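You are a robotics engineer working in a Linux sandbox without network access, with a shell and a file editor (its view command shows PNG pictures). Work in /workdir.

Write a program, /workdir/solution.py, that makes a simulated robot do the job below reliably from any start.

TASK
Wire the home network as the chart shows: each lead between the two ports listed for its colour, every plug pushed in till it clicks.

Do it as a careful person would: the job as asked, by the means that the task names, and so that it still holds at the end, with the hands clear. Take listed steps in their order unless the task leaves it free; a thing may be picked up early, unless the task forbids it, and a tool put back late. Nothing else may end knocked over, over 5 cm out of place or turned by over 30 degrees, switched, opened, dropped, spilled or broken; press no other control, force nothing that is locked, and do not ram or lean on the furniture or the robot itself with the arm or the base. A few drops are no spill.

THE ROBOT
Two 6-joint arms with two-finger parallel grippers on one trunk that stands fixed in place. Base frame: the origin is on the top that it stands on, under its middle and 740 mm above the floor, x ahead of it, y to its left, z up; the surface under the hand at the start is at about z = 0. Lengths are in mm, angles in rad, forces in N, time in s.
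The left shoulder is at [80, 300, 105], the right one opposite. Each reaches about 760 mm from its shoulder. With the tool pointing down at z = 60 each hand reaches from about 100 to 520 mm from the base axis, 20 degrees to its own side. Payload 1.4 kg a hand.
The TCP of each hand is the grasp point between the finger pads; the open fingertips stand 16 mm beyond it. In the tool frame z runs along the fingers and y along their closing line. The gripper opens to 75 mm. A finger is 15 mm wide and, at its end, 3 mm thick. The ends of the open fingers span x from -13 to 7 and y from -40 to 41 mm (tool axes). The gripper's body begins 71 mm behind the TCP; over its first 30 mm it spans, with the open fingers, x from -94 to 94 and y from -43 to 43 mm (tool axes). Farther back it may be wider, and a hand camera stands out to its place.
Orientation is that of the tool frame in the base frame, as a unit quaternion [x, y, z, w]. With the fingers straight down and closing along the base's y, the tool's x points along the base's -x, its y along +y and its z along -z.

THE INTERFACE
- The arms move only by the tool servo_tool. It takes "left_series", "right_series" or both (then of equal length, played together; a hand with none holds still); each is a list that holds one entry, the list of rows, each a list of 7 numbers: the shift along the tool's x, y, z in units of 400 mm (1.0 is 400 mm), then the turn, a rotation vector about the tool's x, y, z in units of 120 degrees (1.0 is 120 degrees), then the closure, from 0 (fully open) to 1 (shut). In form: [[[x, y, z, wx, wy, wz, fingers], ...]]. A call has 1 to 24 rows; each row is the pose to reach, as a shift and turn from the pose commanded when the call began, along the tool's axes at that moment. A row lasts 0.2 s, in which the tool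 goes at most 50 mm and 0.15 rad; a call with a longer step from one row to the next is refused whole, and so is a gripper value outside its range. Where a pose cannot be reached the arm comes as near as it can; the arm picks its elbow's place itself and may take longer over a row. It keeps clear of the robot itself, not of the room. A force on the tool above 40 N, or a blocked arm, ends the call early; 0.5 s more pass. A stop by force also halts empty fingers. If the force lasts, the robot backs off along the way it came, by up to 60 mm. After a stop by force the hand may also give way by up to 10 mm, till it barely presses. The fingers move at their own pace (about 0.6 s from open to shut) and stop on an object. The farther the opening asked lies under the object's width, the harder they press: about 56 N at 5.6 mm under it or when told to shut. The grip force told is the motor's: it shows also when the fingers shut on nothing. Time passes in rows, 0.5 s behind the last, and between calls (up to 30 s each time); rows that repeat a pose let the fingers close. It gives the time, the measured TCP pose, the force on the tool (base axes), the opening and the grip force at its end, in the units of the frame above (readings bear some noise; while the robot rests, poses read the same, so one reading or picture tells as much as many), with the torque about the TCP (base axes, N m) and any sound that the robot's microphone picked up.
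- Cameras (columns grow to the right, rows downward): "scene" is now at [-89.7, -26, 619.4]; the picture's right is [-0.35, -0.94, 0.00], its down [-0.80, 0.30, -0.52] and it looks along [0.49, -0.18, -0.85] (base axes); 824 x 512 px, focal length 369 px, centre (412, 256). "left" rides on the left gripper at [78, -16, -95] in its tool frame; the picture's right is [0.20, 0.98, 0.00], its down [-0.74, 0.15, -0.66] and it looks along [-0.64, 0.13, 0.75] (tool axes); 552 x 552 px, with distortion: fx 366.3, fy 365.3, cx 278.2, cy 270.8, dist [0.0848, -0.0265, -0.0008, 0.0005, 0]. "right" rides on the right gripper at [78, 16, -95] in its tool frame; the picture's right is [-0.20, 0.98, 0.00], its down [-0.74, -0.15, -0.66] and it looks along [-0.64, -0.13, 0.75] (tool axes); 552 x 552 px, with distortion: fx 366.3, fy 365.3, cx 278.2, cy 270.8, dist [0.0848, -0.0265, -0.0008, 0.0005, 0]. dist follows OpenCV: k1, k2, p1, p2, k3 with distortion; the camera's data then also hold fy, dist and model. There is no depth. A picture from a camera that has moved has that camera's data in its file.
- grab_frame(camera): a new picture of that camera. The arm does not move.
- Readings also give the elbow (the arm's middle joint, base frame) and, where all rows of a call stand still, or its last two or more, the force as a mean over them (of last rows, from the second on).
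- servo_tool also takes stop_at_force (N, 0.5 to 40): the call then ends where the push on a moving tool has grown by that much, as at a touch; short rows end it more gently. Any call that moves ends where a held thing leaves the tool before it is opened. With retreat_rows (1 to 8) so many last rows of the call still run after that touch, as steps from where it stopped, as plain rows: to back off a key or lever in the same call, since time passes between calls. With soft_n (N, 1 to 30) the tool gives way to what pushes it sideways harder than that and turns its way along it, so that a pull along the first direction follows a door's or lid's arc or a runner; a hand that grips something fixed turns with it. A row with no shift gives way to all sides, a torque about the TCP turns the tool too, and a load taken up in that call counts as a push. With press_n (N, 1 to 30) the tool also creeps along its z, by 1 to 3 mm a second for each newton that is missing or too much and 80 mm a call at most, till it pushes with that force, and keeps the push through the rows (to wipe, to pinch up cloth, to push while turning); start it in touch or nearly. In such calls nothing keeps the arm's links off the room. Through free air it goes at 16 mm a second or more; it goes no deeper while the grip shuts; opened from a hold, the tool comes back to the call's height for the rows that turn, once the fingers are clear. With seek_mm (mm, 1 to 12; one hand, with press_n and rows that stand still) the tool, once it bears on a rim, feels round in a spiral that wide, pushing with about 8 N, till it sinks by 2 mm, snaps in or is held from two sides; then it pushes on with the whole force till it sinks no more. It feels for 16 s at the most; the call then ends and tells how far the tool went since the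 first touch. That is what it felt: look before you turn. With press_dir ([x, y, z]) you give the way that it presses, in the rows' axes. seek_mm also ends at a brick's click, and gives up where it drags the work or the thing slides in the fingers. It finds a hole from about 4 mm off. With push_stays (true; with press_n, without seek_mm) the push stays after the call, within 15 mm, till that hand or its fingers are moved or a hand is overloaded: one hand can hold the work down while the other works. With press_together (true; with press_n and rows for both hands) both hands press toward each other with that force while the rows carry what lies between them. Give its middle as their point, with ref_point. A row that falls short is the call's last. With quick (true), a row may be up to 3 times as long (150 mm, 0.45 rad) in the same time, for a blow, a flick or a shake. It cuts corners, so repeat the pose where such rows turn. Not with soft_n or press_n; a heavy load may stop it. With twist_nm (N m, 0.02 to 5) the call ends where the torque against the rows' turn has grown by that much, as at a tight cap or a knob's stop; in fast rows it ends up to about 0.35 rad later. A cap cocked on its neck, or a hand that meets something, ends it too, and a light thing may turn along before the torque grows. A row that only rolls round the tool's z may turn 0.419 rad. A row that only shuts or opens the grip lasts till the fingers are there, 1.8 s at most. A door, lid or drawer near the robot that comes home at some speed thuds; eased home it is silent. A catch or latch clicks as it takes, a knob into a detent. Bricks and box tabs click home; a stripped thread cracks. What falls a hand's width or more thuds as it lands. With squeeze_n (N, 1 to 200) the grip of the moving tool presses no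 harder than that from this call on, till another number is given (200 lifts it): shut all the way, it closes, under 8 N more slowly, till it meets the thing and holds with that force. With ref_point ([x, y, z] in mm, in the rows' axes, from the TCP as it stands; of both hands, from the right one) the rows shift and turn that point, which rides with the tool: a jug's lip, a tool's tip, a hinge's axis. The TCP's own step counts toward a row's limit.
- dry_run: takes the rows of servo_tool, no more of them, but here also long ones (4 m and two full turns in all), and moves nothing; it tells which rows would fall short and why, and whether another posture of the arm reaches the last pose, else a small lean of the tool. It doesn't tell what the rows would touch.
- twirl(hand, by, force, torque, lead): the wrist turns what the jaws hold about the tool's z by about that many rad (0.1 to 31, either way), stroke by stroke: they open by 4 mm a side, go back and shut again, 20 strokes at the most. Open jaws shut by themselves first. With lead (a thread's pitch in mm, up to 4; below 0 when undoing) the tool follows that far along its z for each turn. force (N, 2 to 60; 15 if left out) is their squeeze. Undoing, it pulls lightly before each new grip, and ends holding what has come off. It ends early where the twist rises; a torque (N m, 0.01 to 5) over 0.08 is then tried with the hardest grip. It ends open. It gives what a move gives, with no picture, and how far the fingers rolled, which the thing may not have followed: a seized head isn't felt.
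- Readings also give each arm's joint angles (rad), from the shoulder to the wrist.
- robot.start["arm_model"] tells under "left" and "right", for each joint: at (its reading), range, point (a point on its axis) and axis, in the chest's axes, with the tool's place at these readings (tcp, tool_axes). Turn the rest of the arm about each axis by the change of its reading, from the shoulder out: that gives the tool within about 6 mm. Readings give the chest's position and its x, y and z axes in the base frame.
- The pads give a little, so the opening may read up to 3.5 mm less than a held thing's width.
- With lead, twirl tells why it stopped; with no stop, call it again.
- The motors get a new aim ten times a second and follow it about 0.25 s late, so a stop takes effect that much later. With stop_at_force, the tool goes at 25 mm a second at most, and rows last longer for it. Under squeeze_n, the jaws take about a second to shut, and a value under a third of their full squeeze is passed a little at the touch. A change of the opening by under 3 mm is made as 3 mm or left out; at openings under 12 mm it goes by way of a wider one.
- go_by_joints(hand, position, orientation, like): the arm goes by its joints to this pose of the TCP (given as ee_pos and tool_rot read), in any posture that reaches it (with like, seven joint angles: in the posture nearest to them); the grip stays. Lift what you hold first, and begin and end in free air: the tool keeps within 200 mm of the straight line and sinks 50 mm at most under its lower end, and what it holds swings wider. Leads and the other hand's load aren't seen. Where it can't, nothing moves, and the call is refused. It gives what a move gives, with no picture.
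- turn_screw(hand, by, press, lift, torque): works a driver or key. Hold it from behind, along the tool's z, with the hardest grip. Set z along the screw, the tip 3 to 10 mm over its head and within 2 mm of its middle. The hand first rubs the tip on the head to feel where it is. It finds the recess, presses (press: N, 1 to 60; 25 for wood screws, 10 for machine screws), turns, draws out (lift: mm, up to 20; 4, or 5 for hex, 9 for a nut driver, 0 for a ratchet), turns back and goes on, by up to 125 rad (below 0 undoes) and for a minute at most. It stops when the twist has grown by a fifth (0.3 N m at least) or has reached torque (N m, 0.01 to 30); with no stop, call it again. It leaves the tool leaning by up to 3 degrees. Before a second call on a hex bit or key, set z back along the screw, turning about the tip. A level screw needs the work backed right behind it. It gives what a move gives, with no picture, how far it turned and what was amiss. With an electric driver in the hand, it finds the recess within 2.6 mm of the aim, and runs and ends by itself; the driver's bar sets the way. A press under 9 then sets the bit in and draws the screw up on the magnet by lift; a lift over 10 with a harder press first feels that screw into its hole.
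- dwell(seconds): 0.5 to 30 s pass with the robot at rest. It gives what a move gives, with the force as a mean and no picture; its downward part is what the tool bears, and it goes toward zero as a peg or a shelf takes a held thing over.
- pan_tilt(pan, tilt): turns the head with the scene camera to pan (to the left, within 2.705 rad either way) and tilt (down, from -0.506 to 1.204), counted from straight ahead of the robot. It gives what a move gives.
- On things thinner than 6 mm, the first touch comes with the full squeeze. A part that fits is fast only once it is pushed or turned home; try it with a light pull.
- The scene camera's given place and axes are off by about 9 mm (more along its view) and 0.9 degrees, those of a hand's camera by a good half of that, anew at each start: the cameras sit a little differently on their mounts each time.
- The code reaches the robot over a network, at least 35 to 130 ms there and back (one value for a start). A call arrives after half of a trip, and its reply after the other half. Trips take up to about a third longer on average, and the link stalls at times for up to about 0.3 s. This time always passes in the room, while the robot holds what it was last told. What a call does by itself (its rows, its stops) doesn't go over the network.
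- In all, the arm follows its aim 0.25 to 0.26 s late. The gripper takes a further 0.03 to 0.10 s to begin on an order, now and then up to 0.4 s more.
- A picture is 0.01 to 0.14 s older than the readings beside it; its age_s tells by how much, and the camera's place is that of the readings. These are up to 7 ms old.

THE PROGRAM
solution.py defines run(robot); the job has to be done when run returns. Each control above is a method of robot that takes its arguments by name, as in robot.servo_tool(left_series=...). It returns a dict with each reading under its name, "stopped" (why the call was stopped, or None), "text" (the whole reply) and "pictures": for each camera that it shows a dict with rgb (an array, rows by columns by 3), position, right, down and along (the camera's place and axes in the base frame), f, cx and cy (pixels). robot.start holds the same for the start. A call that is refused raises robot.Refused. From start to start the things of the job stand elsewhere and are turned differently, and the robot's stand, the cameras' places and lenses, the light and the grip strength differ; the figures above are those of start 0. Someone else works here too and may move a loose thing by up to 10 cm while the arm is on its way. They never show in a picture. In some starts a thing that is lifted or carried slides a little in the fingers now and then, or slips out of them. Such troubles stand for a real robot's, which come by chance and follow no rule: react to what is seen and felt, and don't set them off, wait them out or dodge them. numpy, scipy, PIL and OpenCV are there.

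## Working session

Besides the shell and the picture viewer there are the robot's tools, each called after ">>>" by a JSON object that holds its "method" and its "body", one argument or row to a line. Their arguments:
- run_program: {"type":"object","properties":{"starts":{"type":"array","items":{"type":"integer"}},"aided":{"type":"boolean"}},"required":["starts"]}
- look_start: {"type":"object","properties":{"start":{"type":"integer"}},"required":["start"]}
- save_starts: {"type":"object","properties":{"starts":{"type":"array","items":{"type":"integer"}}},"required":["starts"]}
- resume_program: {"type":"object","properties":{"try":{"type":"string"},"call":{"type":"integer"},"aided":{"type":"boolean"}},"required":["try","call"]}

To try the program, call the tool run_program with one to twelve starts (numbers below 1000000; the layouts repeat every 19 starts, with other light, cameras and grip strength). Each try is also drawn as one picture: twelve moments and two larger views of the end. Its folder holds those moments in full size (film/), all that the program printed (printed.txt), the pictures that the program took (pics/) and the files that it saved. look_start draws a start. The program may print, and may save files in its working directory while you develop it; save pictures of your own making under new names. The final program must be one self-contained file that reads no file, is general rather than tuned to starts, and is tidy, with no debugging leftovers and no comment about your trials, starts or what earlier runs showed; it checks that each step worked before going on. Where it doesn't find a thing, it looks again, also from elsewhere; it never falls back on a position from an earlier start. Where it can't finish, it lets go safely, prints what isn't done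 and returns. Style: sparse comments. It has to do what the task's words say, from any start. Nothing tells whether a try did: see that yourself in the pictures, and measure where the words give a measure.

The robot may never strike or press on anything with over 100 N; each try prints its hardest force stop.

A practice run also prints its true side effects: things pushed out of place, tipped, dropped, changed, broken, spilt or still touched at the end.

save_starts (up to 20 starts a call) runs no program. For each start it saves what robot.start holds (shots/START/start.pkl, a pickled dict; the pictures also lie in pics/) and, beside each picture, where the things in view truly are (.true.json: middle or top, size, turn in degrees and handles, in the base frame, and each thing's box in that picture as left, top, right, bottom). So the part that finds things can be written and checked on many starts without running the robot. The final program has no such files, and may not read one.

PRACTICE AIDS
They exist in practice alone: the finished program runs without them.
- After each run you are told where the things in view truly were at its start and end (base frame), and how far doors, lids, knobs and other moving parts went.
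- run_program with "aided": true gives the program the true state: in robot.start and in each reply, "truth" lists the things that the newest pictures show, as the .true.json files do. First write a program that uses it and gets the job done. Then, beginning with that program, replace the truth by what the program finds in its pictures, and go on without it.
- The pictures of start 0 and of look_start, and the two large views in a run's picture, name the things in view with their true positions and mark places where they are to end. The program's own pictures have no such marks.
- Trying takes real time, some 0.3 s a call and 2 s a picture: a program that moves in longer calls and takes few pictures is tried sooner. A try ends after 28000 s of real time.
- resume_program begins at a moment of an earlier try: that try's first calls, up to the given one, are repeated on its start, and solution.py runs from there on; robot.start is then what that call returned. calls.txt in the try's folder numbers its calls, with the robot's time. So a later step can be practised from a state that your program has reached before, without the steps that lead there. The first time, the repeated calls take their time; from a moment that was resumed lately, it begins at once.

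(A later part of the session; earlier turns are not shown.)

```bash
cd /workdir && cat src/g_hand.py
```

```text
# ---------------------------------------------------------------- what a hand does with a plug

TILT = 30 * DEG
CRUISE = 78.0
TOUCH = 0.5
# Holds, each the fingers' tilt and the hand's turn against the plug. The firm ones can push it home.
FIRM = [(TILT, a * DEG) for a in (0, 22, -22)]
LIGHT = [(8 * DEG, a * DEG) for a in (0, 25, -25, 180)]
# Places for the pads, each how far ahead of the body's rear, whether above the cords, and how poor a choice it is.
PLACES = [(d, False, 0.1 * abs(d - 3)) for d in (-1, 1, 3, 5, 8, 12)] + [(d, True, 2 + 0.1 * abs(d - 6)) for d in (3, 6, 9, 12)]
NEARBY = np.mgrid[-12:13, -12:13, -12:13].reshape(3, 25, -1).T


class Cramped(Mishap):
    """The plug cannot be taken as it lies."""


class Fumbled(Mishap):
    """The fingers did not get hold of the plug."""


class Unseated(Mishap):
    """The plug did not go home."""


def raised(T, z):
    return shift(0, 0, max(z - T[2, 3], 0)) @ T


def level(plug):
    return shift(*plug[:3, 3]) @ turn(heading(plug))


def lying(colour, x, y, yaw=0.0):
    return shift(x, y, shape_of(colour).rest) @ turn(yaw)


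def grasp_pose(colour, plug, hold=FIRM[0], along=0.0, aside=0.0):
    """The tool with its pads so far ahead of the rear of the plug's body, and down to its underside."""
    shape = shape_of(colour)
    pads = shift(*carry(plug, (shape.back + 7.5 + along, 0, 0))) @ turn(heading(plug) + hold[1])
    tilt = hold[0] + np.clip(plug[2, 0], -0.35, 0.07)
    return pads @ hand_pose((-5, aside, -shape.rest), 0, tilt) @ shift(-5, 0, -16)


def nose_hold(plug, roll, depth):
    """The tool that faces a plug, with its fingertips so far along the nose."""
    return plug @ turn(np.pi, 90 * DEG) @ turn(roll) @ shift(3, 0, depth - 16)


class Surroundings:
    """What lies round a plug, on a half-millimetre grid.

    The cords of plugged leads are off the table near the row. Dark tells whether the black lead may be near.
    """

    def __init__(self, view, colour, plug, plugged, dark):
        self.shape = shape = shape_of(colour)
        self.plug, self.ports = level(plug), np.array([PORTS[port] for port in plugged])
        xs, ys = np.arange(-100, 20, 0.5), np.arange(-40, 40.1, 0.5)
        x, y = np.meshgrid(xs, ys, indexing="ij")
        points = grid_on(level(plug), xs, ys, 3 - shape.rest)
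        half = np.where(x > shape.back, shape.body[1] / 2, np.where(x > -shape.length, 4.2, CORD / 2))
        foreign = [other for other in HUES if other != colour]
        self.covered = clutter(view, grid_on(plug, xs[80:200], ys[76:85], 4), foreign).sum() > 40

        hidden = view.hidden.copy()
        for box in (shape.nose_box, shape.body_box):
            view.hide(carry(inv(view.T) @ plug, corners(box + [[-0.5], [0.5]])))
        same, bright, white, black = (clutter(view, points, colours) for colours in ([colour], HUES, ["white"], ["black"]))
        rise = ramp(points[..., :1], -140, -50) * (0, 0, 24)
        hung = {other for port, other in plugged.items() if abs(PORTS[port] - plug[1, 3]) < 80} - {colour, "black"}
        hanging = np.any([clutter(view, points + k * rise, [other]) for k in (0.5, 0.75, 1) for other in hung]
                         + [points[..., 0] > -3], 0) & (rise[..., 2] > 4)
        view.hidden = hidden

        def thick(mask, radius):
            return cv2.morphologyEx(np.uint8(mask), cv2.MORPH_OPEN, disc(radius)) > 0

        own = (np.abs(y) < half) & (x < 0)
        self.covered |= (hanging & own & (points[..., 0] < -3)).sum() > 40
        # What is dark right beside a lead is its shadow.
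        black &= dark & (cv2.dilate(np.uint8(bright | white | own), disc(11)) == 0)
        self.own = own | thick(same & bright & (np.abs(y) < half + 2 + 6 * ramp(-x, 40, 70)), 1)
        near = cv2.dilate(np.uint8(self.own), disc(2)) > 0
        self.high = (thick(bright & ~near | black, 8) | thick(white | hanging, 2)) & ~near
        self.low = thick(bright | black, 2) & ~near | self.high

    def strikes(self, pads, hold):
        """Whether the upper part of the fingers would meet the row or a plug in it."""
        tall = DEVICES["server"][1] - 25 < self.plug[1, 3] < DEVICES["server"][0] + 25
        ahead = np.linspace(-25, 15, 9) if hold in FIRM else np.linspace(-10, 34 + 12 * tall, 9)
        x, y, _ = grid_on(self.plug @ pads, ahead, np.linspace(-19, 19, 9), 0).reshape(-1, 3).T
        return x.max() > -1 or (np.abs(y[x > -50, None] - self.ports) < 7).any()

    def fingers(self, hold):
        """The best place for the pads, then the fingers' offset to the left, their opening and their room."""
        span, across = np.meshgrid(np.arange(-11, 5.5) if hold in FIRM else np.arange(-7, 7.5), np.arange(-28, 28.1, 0.5))
        offsets, options = across[:, 0], []
        for along, above, cost in PLACES:
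            pads = shift(self.shape.back + 7.5 + along) @ turn(hold[1])
            others = self.high if above else self.low
            room = 0.5 * cv2.distanceTransform(np.uint8(~(self.own | others)), cv2.DIST_L2, 3)
            spots = 2 * (carry(pads, np.dstack([span, across, 0 * span]))[..., 1::-1] + (40, 100))
            # The jaws must not sweep anything else in.
            met = offsets[sample(np.float32(others), spots).max(1) > 0.5]
            beyond = (offsets >= met[met >= 0].min(initial=99)) | (offsets <= met[met <= 0].max(initial=-99))
            free = np.minimum(sample(room, spots).min(1) - 1.7, np.where(beyond, -2, 5.5))
            merit = free - 0.12 * np.abs(np.abs(offsets) - 9)
            left, right = (np.where(side * offsets > 0, merit, -np.inf).argmax() for side in (1, -1))
            least = min(free[left], free[right])
            if not self.strikes(pads, hold):
                options.append((min(merit[left], merit[right]) - cost - 4 * (least < 0.3), along, above,
                                (offsets[left] + offsets[right]) / 2, offsets[left] - offsets[right] - 3.2, least))
        if not options:
            raise Cramped("no room for the fingers")
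        return max(options)[1:]


class Hand(Arm):
    gripped, covered, latch = 0.0, False, ()

    def go(self, *targets, **how):
        """A move through free air."""
        self.move(*targets, **how)
        self.adrift |= np.abs((self.aim - self.q) / LAG).max() > 5
        self.check()

    def check(self):
        stopped, self.stopped = self.stopped, False
        if self.held is not None and self.width < max(self.gripped - 3, 0.7):
            self.gripped = self.width
            if self.width < 0.7:
                self.held = None
            raise Mishap("the plug slipped")
        if stopped:
            raise Mishap("the arm was stopped")

    def travel(self, target, height=CRUISE, **how):
        self.go(raised(self.tool(), height), raised(target, height), target, **how)

    def within_reach(self, x, y, z, yaw=0.0, tilt=14 * DEG):
        """The nearest pose to this one that the arm can take."""
        x = min(x, -45)
        for dx, dy in sorted(np.mgrid[-80:81:20, -100:101:20].reshape(2, -1).T.tolist(), key=np.linalg.norm):
            tool = hand_pose((x + dx, y + dy, z), yaw, tilt)
            if x + dx <= -45 and self.reaches(tool):
                return tool
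        raise Mishap("out of reach")

    def takes(self, colour, plug, hold=FIRM[0], along=0.0):
        grasp = grasp_pose(colour, plug, hold, along)
        return self.reaches(grasp) and self.reaches(shift(0, 0, 55) @ grasp)

    def home(self):
        return hand_pose((*carry(self.base, (300, 345 if self.side == "left" else -345, 0))[:2], 150), 0, 12 * DEG)

    def withdraw(self):
        """Goes to its own side, out of the other hand's way."""
        home = self.home()
        if np.linalg.norm((self.tool() - home)[:3, 3]) > 30:
            try:
                self.go(raised(self.tool(), CRUISE), home, pace=40, rest=0)
            except Mishap:
                self.play([self.joints(T, self.chain.at)[0] for T in (raised(self.tool(), 150), home)])
                self.check()

    def calibrate(self, poses):
        """Finds the camera's place on the hand and the arm's errors. Gives the pictures and how well they match the row."""
        shots = []
        for x, y, z, yaw, tilt in poses:
            self.go(self.within_reach(x, y, z, yaw * DEG, tilt * DEG), pace=40, rest=4)
            shots.append((self.picture(), self.q))
        brightest = View(self.robot.start["pictures"][self.side])
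        brightest.rgb = np.max([brightest.rgb] + [view.rgb for view, _ in shots], 0)
        self.mount = fit_mount(brightest, self.width, self.told_mount)[0]
        for view, _ in shots:
            hide_fingers(view, self.mount, self.width)
        # The ports repeat, so the picture that matches best goes first, and the others are sought close to that.
        finds = [find_row_near(view, self.tool(q) @ self.mount, 42) for view, q in shots]
        order = np.argsort([-agreement for _, agreement in finds])
        for k in order:
            view, self.q = shots[k]
            found = max(finds[k], find_row_near(view, self.tool() @ self.mount, 12), key=lambda find: find[1])
            view.placed = self.sight(view, True, found[0])
            balance(view)
        self.q = shots[-1][1]
        return [view for view, _ in shots], np.mean([row_agreement(view, view.T) for view, _ in shots])

    def close_look(self, learn=True, both=False):
        view = self.look(learn)
        hide_fingers(view, self.mount, self.width, both)
        view.tool = view.T @ inv(self.mount)
        return view

    def hover(self, colour, plug, hold):
        """Looks at a plug from just above it. Gives the picture and the plug's pose."""
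        self.travel(shift(0, 0, 32) @ grasp_pose(colour, plug, hold), settle=True)
        view = self.close_look(both=True)
        fitted, good = fit_lying(view, colour, plug)
        if good.sum() >= max(16, 0.4 * len(good)):
            return view, fitted
        x, y, _ = middle_of(plug)
        found = find_plugs(view, colour, (x - 16, x + 16, y - 16, y + 16), True)
        if not found:
            raise Mishap("the plug is not there")
        return view, grounded(view, colour, found[0][1])

    def fumble(self, reason):
        self.let_go(min(self.width + 10, 30))
        raise Fumbled(reason)

    def descend(self, grasp, careful, deeper):
        """Lowers the open fingers, aiming so much deeper. False if they come to rest well above the grasp."""
        if careful or abs((inv(grasp) @ self.tool())[1, 3]) > 3:
            self.go(shift(0, 0, 24) @ grasp, pace=8, settle=True)
        self.move(shift(0, 0, 20) @ grasp, shift(0, 0, -deeper) @ grasp, pace=6)
        if self.stopped or self.tool()[2, 3] > grasp[2, 3] + 20:
            self.fumble("the fingers met something")
        return self.tool()[2, 3] < grasp[2, 3] + max(7.5, 3 - deeper)

    def pick(self, colour, plug, hold, dark):
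        """Takes hold of a plug."""
        self.opening = 32
        view, plug = self.hover(colour, plug, hold)
        around = Surroundings(view, colour, plug, self.plugged, dark)
        along, above, aside, opening, room = around.fingers(hold)
        self.opening, self.covered = opening if room > -1 else opening + 3, around.covered
        plug = self.tool() @ inv(view.tool) @ plug
        for dodge in np.array([0, 1.8, -1.8]) * np.copysign(1, aside):
            if self.descend(grasp_pose(colour, plug, hold, along, aside - dodge), room < 3.5 or dodge, -CORD if above else 7):
                break
        plug = inv(self.tool()) @ plug
        if not above and room > 1.5 and middle_of(self.tool() @ plug)[2] < 7.5 and self.tips() < 5:
            self.feel_table()
        self.close_on(colour, self.tool() @ plug, along, above)

    def close_on(self, colour, plug, along, above):
        """Shuts the fingers on the plug that lies between them."""
        shape, view = shape_of(colour), self.close_look(learn=False, both=True)
        view.T = self.tool() @ self.mount
        plug = fit_close(view, colour, plug, False)
        self.latch = [latch_up(view, plug)]
        pivot = shift(shape.back + 7.5 + along)
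        ahead = unit(-self.tool()[:3, 0] * (1, 1, 0))
        spot = (plug @ pivot)[:3, 3] - carry(self.tool(), (5, 0, 16))
        off = np.clip(spot @ ahead - 5, -8, 8)
        # Where the plug lies on something, the fingertips must stay above that.
        rise = spot[2] - shape.rest if spot[2] > 10.5 else 0
        if abs(off) > 3.5 or rise:
            there = shift(*off * ahead[:2], rise) @ self.tool()
            self.go(shift(0, 0, 4) @ self.tool(), shift(0, 0, 4) @ there, there, pace=3)
        elif not above:
            self.play([self.q - SAG])
        self.clasp(shape, above or rise)
        self.colour, self.gripped = colour, self.width
        self.holds(fit_close(view, colour, plug, True) if self.on_side() else plug, pivot)
        self.examine()

    def holds(self, plug, pivot):
        """Notes the hold on a plug that lay here. The jaws centre it and square it to themselves, about the pivot."""
        guess = inv(self.tool()) @ plug @ pivot
        axis, across = unit(guess[:3, 0] * (1, 0, 1)), np.array([0, np.sign(guess[1, 1]), 0])
        guess = pose(np.array([axis, across, np.cross(axis, across)]).T, guess[:3, 3] * (1, 0, 1))
        self.held, self.gripped = guess @ inv(pivot), self.width

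    def examine(self):
        view = self.close_look(learn=False)
        self.latch.append(latch_up(view, self.refit(view)[0]))

    def study(self, plug):
        """Judges the held plug afresh, at this pose and another near it."""
        poses = [self.holding(plug @ turn(yaw * DEG, pitch * DEG)) for yaw, pitch in ((0, 20), (20, 0), (-20, 0))]
        self.latch = []
        for tool in [tool for tool in poses if self.reaches(tool)][:1] + [self.holding(plug)]:
            self.go(tool, rest=3)
            self.gripped = self.width
            self.examine()

    def on_side(self):
        return not -1.6 < self.gripped - shape_of(self.colour).body[1] < 0.6

    def inverted(self):
        return shape_of(self.colour) is NETWORK and np.mean(self.latch) < 1

    def firm(self, within=13 * DEG):
        return abs(np.arctan2(self.held[2, 0], -self.held[2, 2]) - TILT) < within

    def clasp(self, shape, above):
        """Shuts the fingers gently: higher up if they catch a cord as well, lower if they catch nothing."""
        opening, diagonal = self.opening, np.hypot(*shape.body[1:])
        for step in (3.5 if above else 7.0, 3.0, 2.0, 0):
            self.shut(GENTLE)
            if shape.body[1] + 0.6 < self.width < diagonal:
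                # Sliding down the sides of a tipped plug, they set it square.
                self.move(shift(0, 0, 3) @ self.tool(), pace=3, rest=0)
                self.bear_down(10)
            wide, narrow = self.width > shape.body[1] + 1.5, self.width < shape.body[2] - 1.5
            if self.stopped or not step or not (wide or narrow and self.tips() > 3):
                break
            self.spread(max(opening, self.width + 4))
            self.go(shift(0, 0, step if wide else -step) @ self.tool(), pace=3)
        if not self.stopped:
            self.shut(SNUG)
        if self.stopped or not shape.body[2] - 2 < self.width < diagonal:
            self.fumble("the grip missed")

    def lean_back(self, plug):
        """Makes a light hold firm. The plug is set on the table here, and turns between the fingers as they lean back."""
        self.lower(plug)
        pivot = shift(carry(inv(self.held), (0, 0, 16))[0])
        grasp = grasp_pose(self.colour, plug, (TILT + 4 * DEG, 0.0), pivot[0, 3] - shape_of(self.colour).back - 7.5)
        self.squeeze = GENTLE
        self.go(shift(0, 0, -3) @ self.tool(), shift(0, 0, -4) @ grasp, pace=8)
        self.bear_down(5)
        self.shut(SNUG)
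        self.check()
        # It stops turning with its nose still a little off the table.
        self.holds(self.tool() @ inv(grasp) @ plug @ pivot @ turn(0, -10 * DEG) @ inv(pivot), pivot)
        self.latch = []
        self.examine()

    def pinch(self, colour, points, yaw, reach):
        """Takes a cord at the middle one of these points, which lead toward a nose that is so far ahead."""
        middle, way = points[len(points) // 2], points[-1] - points[0]
        self.opening = 36
        self.travel(hand_pose((*middle[:2], 50), yaw), settle=True)
        view = self.close_look(both=True)
        moved = cord_shift(view, colour, points)
        if moved is None:
            raise Mishap("the cord is not there")
        x, y, _ = carry(self.tool() @ inv(view.tool), middle + moved)
        for dodge in (0, 3.5, -3.5):
            self.opening = 16
            self.descend(hand_pose((x, y, 16), yaw) @ shift(0, dodge), True, 9)
            self.play([self.q - SAG])
            self.shut(2 * GENTLE)
            if self.stopped or self.width > 1.5:
                break
        if self.stopped or not 1.5 < self.width < 7:
            self.fumble("the grip missed")
        self.shut(SNUG)
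        self.held = inv(self.tool()) @ lying(colour, x, y, np.arctan2(way[1], way[0])) @ shift(reach)
        self.colour, self.gripped, self.covered = colour, 0.0, True

    def holding(self, plug):
        """The tool's pose for the held plug to be here."""
        return plug @ inv(self.held)

    def bring(self, *places, pace=22):
        """Lifts the held plug, from under a cord if need be, and carries it through those of these poses that are in reach."""
        here = self.tool() @ self.held
        drawn = self.holding(shift(*(-40 * level(here)[:2, 0]), 1) @ here)
        if self.covered and self.reaches(drawn):
            self.go(drawn, raised(drawn, CRUISE), pace=12, rest=0)
        else:
            self.go(raised(self.tool(), 45), pace=12, rest=0)
        self.covered = False
        tools = [self.holding(plug) for plug in places]
        self.go(*[tool for tool in tools[:-1] if self.reaches(tool)], tools[-1], pace=pace, rest=0)

    def let_go(self, opening):
        self.held = None
        self.spread(opening)
        self.move(raised(shift(0, 0, 25) @ self.tool(), CRUISE), pace=15, rest=0)
        self.stopped = False

    def lower(self, plug):
        # The hand's body clears the table only up to a certain tilt.
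        plug = plug @ turn(0, max(np.arccos(np.clip(-self.holding(plug)[2, 2], -1, 1)) - 35 * DEG, 0))
        self.go(self.holding(shift(0, 0, 14) @ plug), self.holding(plug), pace=10)

    def lay(self, plug):
        self.lower(plug)
        self.let_go(self.width + 10)

    def bare(self):
        """How much of the held plug the other hand can take."""
        return min(-4 - carry(inv(self.held), (-16, 0, 4.6))[0], 11)

    def quarter(self):
        """The roll that brings the camera from under the hand to its side, when it faces the other hand."""
        return 90 * DEG if self.side == "right" else -90 * DEG

    def standby(self, plug):
        return shift(0, 0, 80) @ nose_hold(plug, self.quarter() / 2, -70)

    def can_help(self, plug):
        poses = [nose_hold(plug, roll, depth) for depth in (12, -20) for roll in (0, self.quarter())]
        return all(self.reaches(tool, 0.2) for tool in poses + [self.standby(plug)])

    @contextmanager
    def helping(self, holder):
        """Comes to face the plug in the other hand, and leaves again. Gives how far that hand is seen to be off its readings."""
        plug, match = holder.tool() @ holder.held, -0.0006 * (NEARBY ** 2).sum(-1)
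        standby = self.joints(self.standby(plug), self.chain.at)[0]
        self.opening = 44
        try:
            self.play([standby])
            for share in (0, 0.5, 1):
                self.go(nose_hold(plug, share * self.quarter(), -20), rest=4)
                match += finger_match(self.picture(), holder.tool(), holder.width, NEARBY)
            yield shift(*NEARBY.reshape(-1, 3)[match.argmax()])
        finally:
            self.spread(32)
            self.move(self.tool() @ shift(0, 0, -20), pace=15, rest=0)
            self.play([standby, self.joints(self.home(), self.chain.at)[0]])
            self.stopped = False

    def spin(self, holder, gap, start, end):
        """Takes a plug by its nose from the other hand, rolls from start to end and gives it back."""
        plug, shape = gap @ holder.tool() @ holder.held, shape_of(holder.colour)
        self.opening = 28
        self.go(nose_hold(plug, start, -12), settle=True)
        for more in (1, 6, 11, 15):
            self.go(nose_hold(plug, start, holder.bare() + more), pace=5)
            self.shut(SNUG)
            if self.width > shape.nose[2] - 2:
                break
            self.spread(28)
        if not shape.nose[2] - 2 < self.width < shape.body[1] + 1.5:
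            raise Mishap("the other hand missed the nose")
        self.check()
        held = inv(self.tool()) @ plug @ shift(-1.3 * more)
        held[1, 3], holder.held, self.squeeze = 0, None, 2 * SNUG
        holder.spread(30)
        self.go(self.tool() @ turn(end - start))
        holder.take_back(inv(gap) @ self.tool() @ held @ turn(0, 0, end - start))
        self.spread(28)
        self.go(self.tool() @ shift(0, 0, -25), pace=10, rest=0)

    def take_back(self, plug):
        """Takes a firm hold of a plug that the other hand has by its nose."""
        shape = shape_of(self.colour)
        for deeper in (0.5, 4, -3):
            self.go(plug @ shift(0, 0, -deeper) @ grasp_pose(self.colour, np.eye(4), along=2), pace=12, settle=True)
            self.shut(SNUG)
            if shape.body[2] - 2 < self.width < shape.body[1] + 1.5:
                return self.holds(plug, shift(shape.back + 9.5))
            self.spread(30)
        raise Fumbled("the grip missed")

    def refit(self, view):
        """Finds the plug between the fingers anew, also where it has slid. Gives the fit and the share of edges that agree."""
        roll = turn(0, 0, self.on_side() * 90 * DEG)
        guess = view.tool @ self.held @ roll
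        plug, _, good = fit_plug(view, self.colour, guess, guess, (0.8, 0.3, 0.8, 0.01, 0.02, 0.012), FINE)
        if good.sum() < 0.7 * len(good):
            slid, _, better = fit_plug(view, self.colour, guess, guess, (3, 0.3, 3, 0.01, 0.1, 0.012), (6,) + FINE, 16)
            if better.sum() > max(1.15 * good.sum(), 0.5 * len(better)):
                plug, good = slid, better
        self.held = inv(view.tool) @ plug @ inv(roll)
        return plug, good.sum() / max(len(good), 1)

    def offset(self, port):
        """Where the held plug's nose is seen to be, from the port's mouth."""
        return (inv(seat(port, 0)) @ self.close_look(learn=False).tool @ self.held)[:3, 3]

    def prod(self, port, aside, start=-8):
        """Brings the nose against the device, so far to the left of the port and above it."""
        back, ahead = (self.holding(seat(port, depth) @ shift(0, *aside)) for depth in (start, 2.5))
        aims, q = self.path((back, 4), (ahead, 2.5))
        self.play(aims + [aims[-1] + self.bearing(q, force * np.eye(6)[0]) for force in (0, 1.5, 3.5, 3.5)])
        self.check()
        return self.offset(port)

    def gauge(self, port):
        """Touches the face above the port, which tells how far from the camera the nose is."""
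        depth = self.prod(port, (0, 14), -14)[0]
        ray = self.tool()[:3, :3] @ unit(self.held[:3, 3] - self.mount[:3, 3])
        self.held = shift(*np.clip(TOUCH - depth, -12, 12) / ray[0] * ray @ self.tool()[:3, :3]) @ self.held
        self.go(self.holding(shift(0, 0, 14) @ seat(port, -9)), self.holding(seat(port, -9)), pace=6, rest=0)

    def rock(self, port, force, depth, cycles=3, thrust=0.0):
        """Pushes the held plug on, rocking it from side to side. Thrust along the fingers adds to what the wrist can give."""
        tool = self.holding(seat(port, depth))
        q = self.joints(tool)[0]
        push, twisting = self.bearing(q, np.eye(6)[0]), self.bearing(q, 1100 * np.eye(6)[5])
        push *= min(force, ((0.45 - np.abs(twisting)) / np.abs(push)).min())
        T, J = self.chain.forward(q + self.error[6:12])
        push += thrust * T[:3, 2] @ J[:3] / STIFFNESS
        return self.play([q - SAG + push + way * twisting for way in (1, 1, -1, -1) * cycles + (0,)])

    def ease(self, port, depth):
        q = self.joints(self.holding(seat(port, depth)))[0]
        self.play([q - SAG + self.bearing(q, 2 * np.eye(6)[0]) + SHAKE * a for a in (1.5, -1.2, 0.9, 0)])

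    def enter(self, port):
        """Sets the held plug's nose into the port."""
        self.squeeze = FULL
        self.go(self.holding(shift(0, 0, 30) @ seat(port, -20)), self.holding(shift(0, 0, 14) @ seat(port, -15)), pace=15)
        share = self.refit(self.close_look())[1]
        if share < (0.1 if self.colour == "black" else 0.3) or not self.firm(17 * DEG):
            raise Mishap("the plug has shifted between the fingers")
        self.gauge(port)
        lean, last = np.zeros(2), np.full(2, np.inf)
        for dither in [(0, 0), (0, 0), (0, 1.5), (0, -1.5), (1.5, 0), (-1.5, 0), (0, 3), (0, -3)]:
            seen = self.prod(port, lean + dither)
            depth, miss = seen[0], seen[1:]
            if np.linalg.norm(miss) > 12:
                break
            # A nose that comes to the same place whatever the aim is caught by the port's mouth.
            caught = np.linalg.norm(miss - last) < 0.5
            if caught or np.linalg.norm(miss - dither) < 2 or depth > 1.5 and np.linalg.norm(miss) < 3.8:
                self.rock(port, 20 if caught else 12, 4, 2, 4 * caught)
                seen = self.offset(port)
                if self.clicked or seen[0] > np.clip(depth + 1.5, 2, 4.5) and np.linalg.norm(seen[1:]) < 3.8:
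                    return
            lean, last = np.clip(lean - 0.8 * (miss - dither), -8, 8), miss
        raise Unseated("the plug missed its port")

    def press(self, port, forces):
        """Pushes the plug on till it clicks."""
        home = shape_of(self.colour).nose[0]
        for force, thrust in forces:
            if self.clicked or not self.rock(port, force, home - 2, 3, thrust):
                break
        self.ease(port, home if self.clicked else home - 4)

    def push_home(self, port, colour, tilt):
        """Takes a half-seated plug with the hand low behind it, which gives a harder push, and presses it on."""
        shape = shape_of(colour)
        plug = seat(port, shape.nose[0] - 4)
        grasp = grasp_pose(colour, plug, (tilt, 0.0), -1)
        self.held = None
        self.spread(shape.body[1] + 10)
        self.go(shift(0, 0, 16) @ grasp, pace=10, settle=True)
        self.look()
        self.go(grasp, pace=5)
        self.shut(SNUG)
        self.squeeze, self.gripped = FULL, self.width
        self.held, self.colour = inv(self.close_look(learn=False).tool) @ plug, colour
        self.check()
        self.press(port, [(24, 3), (30, 7), (30, 11), (30, 0)])

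    def finish(self, port, colour):
        for tilt in (44, 48):
            if not self.clicked:
                self.push_home(port, colour, tilt * DEG)
        if not self.clicked and port not in self.plugged:
            raise Unseated("no click")
        self.plugged[port] = colour
        self.let_go(self.width + 11)

    def plug_in(self, port):
        self.clicked = False
        self.enter(port)
        self.press(port, [(18, 4), (24, 7), (24, 11)])
        self.finish(port, self.colour)

    def can_lay(self, plug):
        return self.reaches(self.holding(plug)) and self.reaches(shift(0, 0, 55) @ self.holding(plug))

    def back_out(self):
        """Draws the held plug straight back, if it is at a port."""
        here = self.tool() @ self.held
        if here[0, 3] > -30 and here[2, 3] > 15:
            self.go(self.holding(shift(-30 - here[0, 3]) @ here), pace=6)
```

```bash
cd /workdir && cat src/e_cords.py
```

```text
# ---------------------------------------------------------------- cords in a picture

CORD = 5.5
STEP = 6.0
GRID = np.moveaxis(np.mgrid[-400:30:2, -530:381:2, 3:4][..., 0], 0, -1).astype(float)
# The way that each lead's colour lies off the table's (degrees), which blur does not change.
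TINTS = {"red": -1, "orange": -32, "yellow": -63, "green": -140, "teal": -171, "blue": 125, "purple": 50, "pink": 4}


def leg_length(colour):
    """From a nose to the bend in the middle of the lead."""
    return 165.0 if colour in ("red", "yellow", "black") else 205.0


def lead_maps(view, points):
    """How much each lead shows at each of these points."""
    uv = view.project(points)
    r, g, b = np.moveaxis(sample(view.rgb, uv) * view.gain / TABLE_COLOUR, -1, 0)
    tint = np.arctan2(b - g, r - g)
    # White lies the same way as orange.
    strong = ramp(np.hypot(b - g, r - g) - 0.3 * np.maximum(np.cos(tint + 0.5), 0) ** 12, 0.1, 0.26)
    maps = {colour: strong * ramp(np.abs(wrap(tint - way * DEG)), 0.36, 0.2) for colour, way in TINTS.items()}
    dark = ramp(sample(view.shade, uv) * np.maximum((r + g) / (2 * b + 0.01), 1), 0.85, 0.6)
    maps["black"] = dark * (1 - strong) * (0.4 + 0.6 * ramp(points[..., 0], -25, -45)) * (np.abs(points[..., 1] + 110) < 402)
    return {colour: np.float32(shown * view.shows(uv) * (points[..., 0] < -6)) for colour, shown in maps.items()}


def on_grid(values, points):
    return sample(values, (points[..., 1::-1] - GRID[0, 0, 1::-1]) / 2)


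def trace(maps, colour, starts, length):
    """The smooth line that runs most on a lead, from one of these (x, y, heading). It may pass under other leads."""
    own = cv2.GaussianBlur(maps[colour], (0, 0), 0.8)
    lead = np.maximum(own, 0.25 * np.max([maps[other] for other in TINTS], 0)) - 0.3
    lines, ways, scores = starts[:, None, :2], starts[:, 2], np.zeros(len(starts))
    bends, best = np.array([-45, -32, -20, -11, -4, 0, 4, 11, 20, 32, 45]) * DEG, (0.0, lines[0])
    for _ in range(round(length / STEP)):
        ways = ways[:, None] + bends
        steps = STEP * np.dstack([np.cos(ways), np.sin(ways)])
        ends = lines[:, -1:] + steps
        new = (np.linalg.norm(ends[:, :, None] - lines[:, None, :-3], axis=-1) > 5).all(-1)
        scores = scores[:, None] + np.where(new, on_grid(lead, ends) + on_grid(lead, ends - steps / 2), -0.6) - 2 * bends ** 2
        order = np.argsort(-scores, axis=None)
        cells = np.round(np.dstack([ends / 3, wrap(ways) / 0.3])).reshape(-1, 3)[order] @ (1e5, 1e2, 1)
        i, j = np.divmod(order[np.sort(np.unique(cells, return_index=True)[1])[:400]], len(bends))
        lines, ways, scores = np.hstack([lines[i], ends[i, j, None]]), ways[i, j], scores[i, j]
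        best = max(best, (scores[0], lines[0]), key=lambda pair: pair[0])
    return np.insert(best[1], 2, CORD / 2, axis=1)


def trace_loose(maps, colour, length):
    """The line of a lead from one end to the other, wherever it lies."""
    dense, seeds = cv2.GaussianBlur(maps[colour], (0, 0), 0.8) * cv2.GaussianBlur(maps[colour], (0, 0), 8), []
    for _ in range(12):
        j, i = cv2.minMaxLoc(dense)[3]
        cv2.circle(dense, (j, i), 12, 0, -1)
        seeds += [(*GRID[i, j, :2], way * DEG) for way in range(0, 360, 30)]
    line = trace(maps, colour, np.array(seeds), length)
    for _ in range(2 * (len(line) > 16)):
        back = trace(maps, colour, np.array([(*line[-3, :2], np.arctan2(*(line[-6] - line[-3])[1::-1]))]), length)
        line = back if len(back) > 0.7 * len(line) else line
    # A line that has jumped from one plug to the other is opened there, where the lead is thickest.
    thick = gaussian_filter1d(on_grid(cv2.GaussianBlur(maps[colour], (0, 0), 2.5), line), 3, mode="wrap")
    jump = thick.argmax()
    return np.roll(line, -jump, 0) if np.linalg.norm(line[0] - line[-1]) < 70 and 8 < jump < len(line) - 9 else line


def cord_shift(view, colour, points):
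    """How far to the side of these points a cord is seen to lie, or None."""
    aside = np.arange(-14, 14.1, 0.5)
    moves = aside[:, None] * unit(np.cross((0, 0, 1), points[-1] - points[0]))
    like = gaussian_filter1d(like_lead(colour, tones(view, view.project(points + moves[:, None]))).mean(1), 3)
    k = np.argmax(like - 0.015 * np.abs(aside))
    return moves[k] if like[k] > 0.35 else None
```

```bash
cd /workdir && sed -n 272,312p src/h_task.py; cat dev/an59.py; cat dev/an63.py; grep -n "def latch_up" -A28 src/d_plugs.py
```

```text
            side = np.sign(heading(plug)) if 45 < abs(heading(plug)) / DEG < 135 else inward(colour, port)
            bend = lying(colour, 5 - leg_length(colour), PORTS[port] + 30 * side)
            return [bend @ turn(side * a * DEG) @ shift(leg_length(colour) - 15) for a in (85, 100, 70, 55, 115, 40)], 0.0
        side = 0.0 if mate is None else np.sign(middle_of(plug)[1] - middle_of(mate)[1])
        place = lying(colour, *WAITING[colour])
        if mate is not None and np.linalg.norm((mate - place)[:2, 3]) < 55 and not any(
                self.blocks(colour, middle_of(mate), other) for other in ahead):
            return [lying(colour, mate[0, 3], mate[1, 3] + 42 * side)], 0.0
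        return [place @ shift(0, 20 * side)], -40 * side * (plug[0, 3] > place[0, 3] + 60)

    def ways(self, colour, plug, holds, y):
        """The hands and holds that can take a plug. After a failure another comes first."""
        ways = [(hand, hold) for hold in holds for hand in self.hands_for(y) if hand.takes(colour, plug, hold)]
        plain = [way for way in ways if way[1][1] != np.pi]
        turned = self.failures[colour] % max(len(plain), 1)
        return plain[turned:] + plain[:turned] + ways[len(plain):]

    def fit_for(self, colour, target):
        """Whether a hand that reaches an open port of this lead can take a plug from here."""
        return any(hand.takes(colour, target, along=-4) and any(
            hand.reaches(grasp_pose(colour, seat(port, 15))) for port in self.open_ports(colour)) for hand in self.hands)

    def move_plug(self, colour, plug, mate, ahead=()):
        """Lays a plug in a clear place, from where it can be taken to its port."""
        self.overview()
        wishes, beside = self.wishes(colour, plug, mate, ahead)
        targets, ways = self.spots(colour, wishes, mate, ahead, beside), self.ways(colour, plug, FIRM + LIGHT, plug[1, 3])
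        way = next(((hand, hold) for target in targets if ways and self.fit_for(colour, target) for hand, hold in ways
                    if hand.takes(colour, target, (hold[0], np.pi * (hold[1] == np.pi)))), None)
        if way:
            with suppress(Cramped):
                self.pick(way[0], colour, plug, way[1])
                return self.set_down(way[0], targets, mate, beside)
        return self.fetch(colour, plug, mate, ahead)

    def fetch(self, colour, plug, mate, ahead=()):
        """Draws a plug that cannot be taken, or is not in sight, into the open by its cord."""
        self.overview()
        self.fetches[colour] += 1
        anchored = len(self.open_ports(colour)) == 1
        # Where the legs touch, a line may jump from one to the other, so each end of the lead takes a turn as its start.
from view import *
from sol import *
S=pickle.load(open('/tmp/black_047.pkl','rb'))
def scene(o):
    p=o['scene'];v=View({**p,'rgb':cv2.imdecode(p['rgb'],1)});v.T=o['head'];base=v.T@inv(v.told)
    balance(v);maps=lead_maps(v,GRID)
    for post in POSTS: v.hide(carry(inv(v.told),post))
    for s in(-1,1): v.hide(carry(inv(v.T)@hand_pose((*carry(base,(300,345*s,0))[:2],150),0,12*DEG),FINGERS))
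    maps['black']*=v.shows(v.project(GRID));return v,maps
if __name__=='__main__':
  ims=[];lab=[]
  for o in S:
    if f"{o['run'][9:]}:{o['k']}" not in sys.argv: continue
    v,maps=scene(o)
    im=np.uint8(np.clip(sample(v.rgb,v.project(GRID)),0,255))[...,::-1].copy()
    ims+=[np.ascontiguousarray(i[::-1,::-1][:,180:]) for i in(im,np.uint8(255*np.dstack([maps['black']]*3)))];lab+=[f"{o['run'][9:]}:{o['k']}",'']
  tile(ims,4,labels=lab)
from view import *
from sol import *
D=pickle.load(open('/tmp/latch.pkl','rb'))
INV={289,288,407,5,295,19,4,297,296,567,90};BAD={492,39,248,58,317,172,465,246,383,359}
x, y = np.arange(-32, -5, 0.25), np.arange(-6, 6.1, 0.25)
def feats(rgb,o=3.2,w=0.6):
    rgb = np.log(rgb + 20)
    light = rgb.max(-1)
    paling = gaussian_filter1d(gaussian_filter1d(rgb.min(-1) - light / 2, 2, axis=0, order=1), 2, axis=1)
    weight = np.maximum(paling, 0) ** 3 * (np.abs(x + 13) < 3.5)[:, None] + 1e-15
    front = x @ weight / weight.sum(0)
    ridge = (gaussian_filter1d(light, 2, axis=0) - gaussian_filter1d(light, 8, axis=0))[np.abs(x + 24.2) < 2.2]
    middles = np.array([-0.75, -0.25, 0.25, 0.75])[:, None]
    B=[np.abs(y-middles-a)<b for a,b in((0,1.4),(-o,w),(o,w))];B=[b/b.sum(1)[:,None] for b in B]
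    C=np.array([B[0]-B[1],B[0]-B[2]])
    bump=C@front;bar=C@ridge.T
    prof=rgb.mean(-1)[(x>-23)&(x<-15)].mean(0);ln=np.abs(gaussian_filter1d(prof,1.2)-gaussian_filter1d(prof,3))
    sides=[(ln*(np.abs(y-middles-a)<0.7)).max(1) for a in(-1.8,1.8)]
    return np.array([bump.mean(0).max(),bump.min(0).max(),np.abs(bar.mean(0)).max(),max(bar.min(0).max(),(-bar).min(0).max()),np.minimum(*sides).max(),np.maximum(*sides).max()])
for o,w in (3.7,.7),(3.2,.6):
    E=[(n,np.array([feats(i['rgb'],o,w) for i in it]),iv or n in INV) for n,(it,m,iv) in enumerate(D) if n not in BAD]
    N=np.vstack([f for n,f,iv in E if iv]);P=np.vstack([f for n,f,iv in E if not iv])
    np.set_printoptions(precision=3,suppress=True)
    print(len(N),len(P));print('neg50',np.median(N,0),'\nneg90',np.percentile(N,90,0),'\nnegmx',N.max(0),'\npos03',np.percentile(P,3,0),'\npos10',np.percentile(P,10,0),'\npos50',np.median(P,0))
    for name,sc in ('old',{0:.55,2:.07}),('two',{1:.4,3:.05}),('two b',{1:.3,3:.05}),('two c',{1:.4,3:.035}),('three',{1:.4,3:.05,4:.02}),('mix',{1:.4,2:.07}):
        f=lambda F:sum(np.clip(F[:,k]/s,0,2) for k,s in sc.items())
        n=np.sort(f(N));print(name,n[-5:],'pos below max',(f(P)<n[-1]).sum(),'below 3rd',(f(P)<n[-3]).sum(),'below 1',(f(P)<1).sum())
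280:def latch_up(view, plug):
281-    """Above 1 where a latch shows on top, as a bump in the body's front edge and as a short bar behind that."""
282-    x, y = np.arange(-32, -5, 0.25), np.arange(-6, 6.1, 0.25)
283-    rgb = np.log(sample(view.rgb, view.project(grid_on(plug, x, y, NETWORK.rest))) + 20)
284-    light = rgb.max(-1)
285-    paling = gaussian_filter1d(gaussian_filter1d(rgb.min(-1) - light / 2, 2, axis=0, order=1), 2, axis=1)
286-    weight = np.maximum(paling, 0) ** 3 * (np.abs(x + 13) < 3.5)[:, None] + 1e-15
287-    front = x @ weight / weight.sum(0)
288-    ridge = (gaussian_filter1d(light, 2, axis=0) - gaussian_filter1d(light, 8, axis=0))[np.abs(x + 24.2) < 2.2]
289-    middles = np.array([-0.75, -0.25, 0.25, 0.75])[:, None]
290-    inner, outer = np.abs(y - middles) < 1.4, np.abs(np.abs(y - middles) - 3.7) < 0.7
291-    contrast = inner / inner.sum(1)[:, None] - outer / outer.sum(1)[:, None]
292-    return np.clip((contrast @ front).max() / 0.55, 0, 2) + min(np.abs(contrast @ ridge.T).max() / 0.07, 2)
293-
294-
295-def shortfall(view, colour, port):
296-    """How far the plug in a port is from home: 0 if that cannot be made out, infinite if no plug is there."""
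297-    shape = shape_of(colour)
298-    starts = [seat(port, shape.nose[0] - short) for short in (0, 3, 6)]
299-    fits = [fit_plug(view, colour, T, T, (4, 0.7, 0.5, 0.01, 0.02, 0.03), FINE) for T in starts]
300-    plug, _, good = max(fits, key=lambda fit: fit[2].sum())
301-    uv = view.project(carry(plug, plug_probes(shape)[0]))
302-    if (view.shows(uv) & (like_lead(colour, tones(view, uv)) < 0.3)).mean() > 0.75:
303-        return np.inf
304-    return shape.nose[0] - plug[0, 3] if good.sum() > 18 and view.placed else 0.0
305-
306-
307-def heading(plug):
308-    return np.arctan2(plug[1, 0], plug[0, 0])
```

```bash
cd /workdir && cat dev/har.py; cat dev/an58.py; ls -la /tmp/*.pkl; cat dev/sus.sh 2>/dev/null || cat sus.sh; ls
```

```text
"""dev harness: logs calls of the skills."""
import sys,functools,pickle,time
sys.path.insert(0,'/workdir/dev')
import sol
from sol import *
from trace_ import Proxy,Handover
R=[None];OUT=[None];depth=[0]
def f6(T): return np.r_[T[:3,3],angles(T)/DEG]
def short(a):
    if isinstance(a,np.ndarray):
        if a.shape==(4,4): return '<'+' '.join('%.1f'%v for v in f6(a)[:3])+' | '+' '.join('%.0f'%v for v in f6(a)[3:])+'>'
        if a.dtype==bool: return f'{a.sum()}/{len(a)}'
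        if a.size<10: return '['+' '.join('%.2f'%v for v in a.ravel())+']'
        return '.'
    if isinstance(a,(list,tuple)): return '('+','.join(short(x) for x in a[:6])+')'
    if isinstance(a,dict): return '{'+','.join(f'{short(k)}:{short(v)}' for k,v in a.items())+'}'
    if isinstance(a,Arm): return a.side[0].upper()
    if isinstance(a,(float,np.floating)): return '%.2f'%a
    if isinstance(a,(str,int,bool,np.bool_,np.integer)) or a is None: return str(a)
    return '.'
_t=[0]
def CLOCK(t):
    _t[0]=(t or {}).get('clock',_t[0]);return _t[0]
def say(*a):
    r=R[0];t=getattr(r,'last',None) if 'last' in r.__dict__ else None
    print('%4d %4.0f'%(r.n-1,CLOCK(t)),' '*depth[0],*a,file=OUT[0],flush=True)
def watch(owner,name,enter=True,after=None,args=True):
    f=getattr(owner,name)
    @functools.wraps(f)
    def g(*a,**k):
        s=name+(' '+' '.join(short(x) for x in a if short(x)!='.') if args else '')
        if enter: say(s)
        depth[0]+=1
        try: r=f(*a,**k)
        except Mishap as e:
            depth[0]-=1;say(name,'MISHAP',e);raise
        except Exception as e:
            import traceback
            depth[0]-=1;say(name,'MISHAP BUG',repr(e))
            if not hasattr(e,'told'): e.told=1;print('BUG',traceback.format_exc()[-600:])
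            raise
        depth[0]-=1
        x=after(r,*a,**k) if after else ''
        if x is not None and (not enter or r is not None or x): say((name if enter else s),'->',short(r),x)
        return r
    setattr(owner,name,g)
def fit_note(r,view,colour,*a,**k):
    R[0].put(('plug',getattr(view,'k',0),dict(T=view.T,P=r[0],colour=colour)))
def after_play(r,a,aims):
    reply=R[0].last;t=reply['text']
    if not r: return 'STOP '+str(reply['stopped'])[:150]
    if 'out of reach' in t: return 'SHORT '+t[max(0,t.find('short')-80):][:200].replace('\n',' ')
    if reply.get('heard') and reply['heard']!='snap': return 'heard '+str(reply['heard'])
def after_look(v,arm,learn=True):
    R[0].put(('note',v.k,dict(T=v.T,mount=arm.mount,width=arm.width,side=arm.side,placed=v.placed,held=arm.held,tool=arm.tool())))
    return None if v.placed else 'NOT PLACED'
def after_picture(v,arm): v.k=R[0].n-1
def start(robot,**k):
    R[0]=robot=Proxy(robot,**k);OUT[0]=open('trace.txt','w')
    watch(Arm,'play',False,after_play,False);watch(sol,'fit_plug',False,fit_note,False)
    watch(Surroundings,'fingers',False,lambda r,s,*a:'COVERED' if s.covered else '',False)
    watch(Arm,'look',False,after_look);watch(Arm,'picture',False,after_picture);watch(Arm,'align',False,lambda r,a:'REFUSED' if a.adrift else '')
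    watch(Arm,'shut',False,lambda r,a,s:'w %.1f z %.1f'%(a.width,a.tips()));watch(Arm,'bear_down',False,lambda r,a,s:'w %.1f z %.1f'%(a.width,a.tips()));watch(Hand,'pinch');watch(sol,'cord_shift',False)
    ft=Arm.feel_table
    def feel(a): z=a.tips();ft(a);say('table %.1f -> %.1f'%(z,a.tips()))
    Arm.feel_table=feel
    held=lambda r,a,*x,**k:'held '+short(turn(0,-TILT)@DOWN@shift(-5,0,-16)@a.held) if a.held is not None else ''
    watch(Hand,'pick');watch(Hand,'hover',False,lambda r,h,c,*a:robot.put(('plug',r[0].k,dict(T=r[0].T,P=r[1],colour=c,final=1))));watch(Hand,'gauge',False,held);watch(Hand,'refit',False,held);watch(sol,'latch_up',False,None,False);watch(Job,'station',False);watch(Hand,'spin');watch(Hand,'take_back',True,held);watch(Hand,'descend',False,lambda r,*a:None if r else 'LANDED',False)
    for n in('lay','plug_in','push_home'): watch(Hand,n)
    watch(Hand,'rock',False,lambda r,a,*x,**k:str(np.round((a.aim-a.q)[3]*1000))+' snap'*a.clicked)
    watch(Hand,'offset',False);watch(sol,'shortfall',False,lambda r,v,*a:'k=%d'%v.k)
    for n in('locate','move_plug','clear','plug_end','turn_over','inspect','mend','put_down'): watch(Job,n)
    def seen(r,job):
        if hasattr(job.scene,'k'): return None
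        job.scene.k=0;robot.put(('note','scene',dict(T=job.head,k=robot.n-1,base=job.base)));return 'k=%d'%(robot.n-2)
    watch(Job,'overview',False,seen);watch(Job,'crossed',False,lambda r,*a:'' if r else None);watch(Job,'fetch');watch(Hand,'lean_back',True,held);watch(Hand,'study',True,None,False);watch(Job,'cord',False,lambda r,j,c,*a:'%d %s %s'%(len(r)*STEP,short(r[0,:2]),short(r[-1,:2])) if j.open_ports(c) else None)
    for n in EXTRA: watch(*n)
    return robot
EXTRA=[]
def main(robot,act=None,**k):
    robot=start(robot,**k);job=None
    try:
        job=Job(robot)
        try: (act or Job.run)(job)
        except Handover:
            print('TIME LIMIT')
            for h in job.hands:
                if h.held is not None: h.let_go(h.width+10)
        job.overview()
    finally:
        if job: print('plugged',len(job.plugged),'failures',{k:v for k,v in job.failures.items() if v},'cpu %.0f'%time.process_time(),'clock %.0f'%_t[0])
O={0:(504,1),1:(407,42),2:(445,107),3:(503,39),4:(410,146),5:(434,45),6:(441,135),7:(434,47),8:(490,113),9:(453,33),10:(457,47),11:(492,99),12:(505,85),13:(457,53),14:(484,58),15:(493,11),16:(493,58),17:(449,39),18:(494,98)}
def layout(job,among):
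    o=inv(job.base)[:2,3]
    return min(among,key=lambda k:np.linalg.norm(o-O[k]))
# collects scene and hand pictures of searches for black: /tmp/black_NNN.pkl
from view import *
import view as V
out=[]
for d in sorted(glob.glob(f'/workdir/runs/{sys.argv[1]}_*')):
    run=d.split('/')[-1];L=log(run);head=next(e[2]['T'] for e in L if e[0]=='note' and isinstance(e[1],str))
    ports={};cur=None;spans=[];snap=[]
    for l in open(d+'/trace.txt'):
        w=l.split()
        if w[2]=='pick' and w[3] in 'LR': col=w[4]
        if w[2]=='rock' and 'snap' in l: snap.append((int(w[0]),' '.join(w[4:6]),col))
        if w[2]=='locate' and w[3]=='black': cur=int(w[0])
        if w[2]=='locate' and w[3]=='->' and cur: spans.append((cur,int(w[0]),l.split('->')[1].strip()));cur=None
    for a,b,res in spans:
        ks=[k for k in range(b) if L[k][0]=='grab_frame' and L[k][1]['camera']=='scene'][-1]
        hands=[(L[k][1],list(L[L[k][1]][2]['pictures'].values())[0],L[k][2]) for k in range(a,b) if L[k][0]=='note' and not isinstance(L[k][1],str)]
        if hands: out.append(dict(run=run,k=ks,head=head,scene=L[ks][2]['pictures']['scene'],hands=hands,res=res,plugged={p:c for k,p,c in snap if k<a}))
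    V._c.clear()
pickle.dump(out,open(f'/tmp/black_{sys.argv[1]}.pkl','wb'))
print([(o['run'][9:],o['k'],len(o['hands']),o['res'].count('<'),sum('USB' in p for p in o['plugged'])) for o in out])
-rw-r--r-- 1 agent agent 150113523 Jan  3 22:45 /tmp/black_047.pkl
-rw-r--r-- 1 agent agent   8381988 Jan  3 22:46 /tmp/l.pkl
-rw-r--r-- 1 agent agent  49298889 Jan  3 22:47 /tmp/latch.pkl
-rw-r--r-- 1 agent agent   1754637 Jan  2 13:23 /tmp/log.pkl
-rw-r--r-- 1 agent agent 149428606 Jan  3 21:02 /tmp/scenes.pkl
# sh dev/sus.sh NNN [count] [width]
cd /workdir; for d in $(ls -d runs/$1_start* | sort -V); do echo "== ${d#runs/} $(grep -h plugged $d/printed.txt | cut -c1-11)"; python3 dev/su.py ${d#runs/} 0 ${2:-40} | cut -c1-${3:-300}; done
dev
pics
runs
shots
solution.py
src
src_old2
src_old3
src_old4
src_old5
src_old6
src_old7
start0
tmp
v
```

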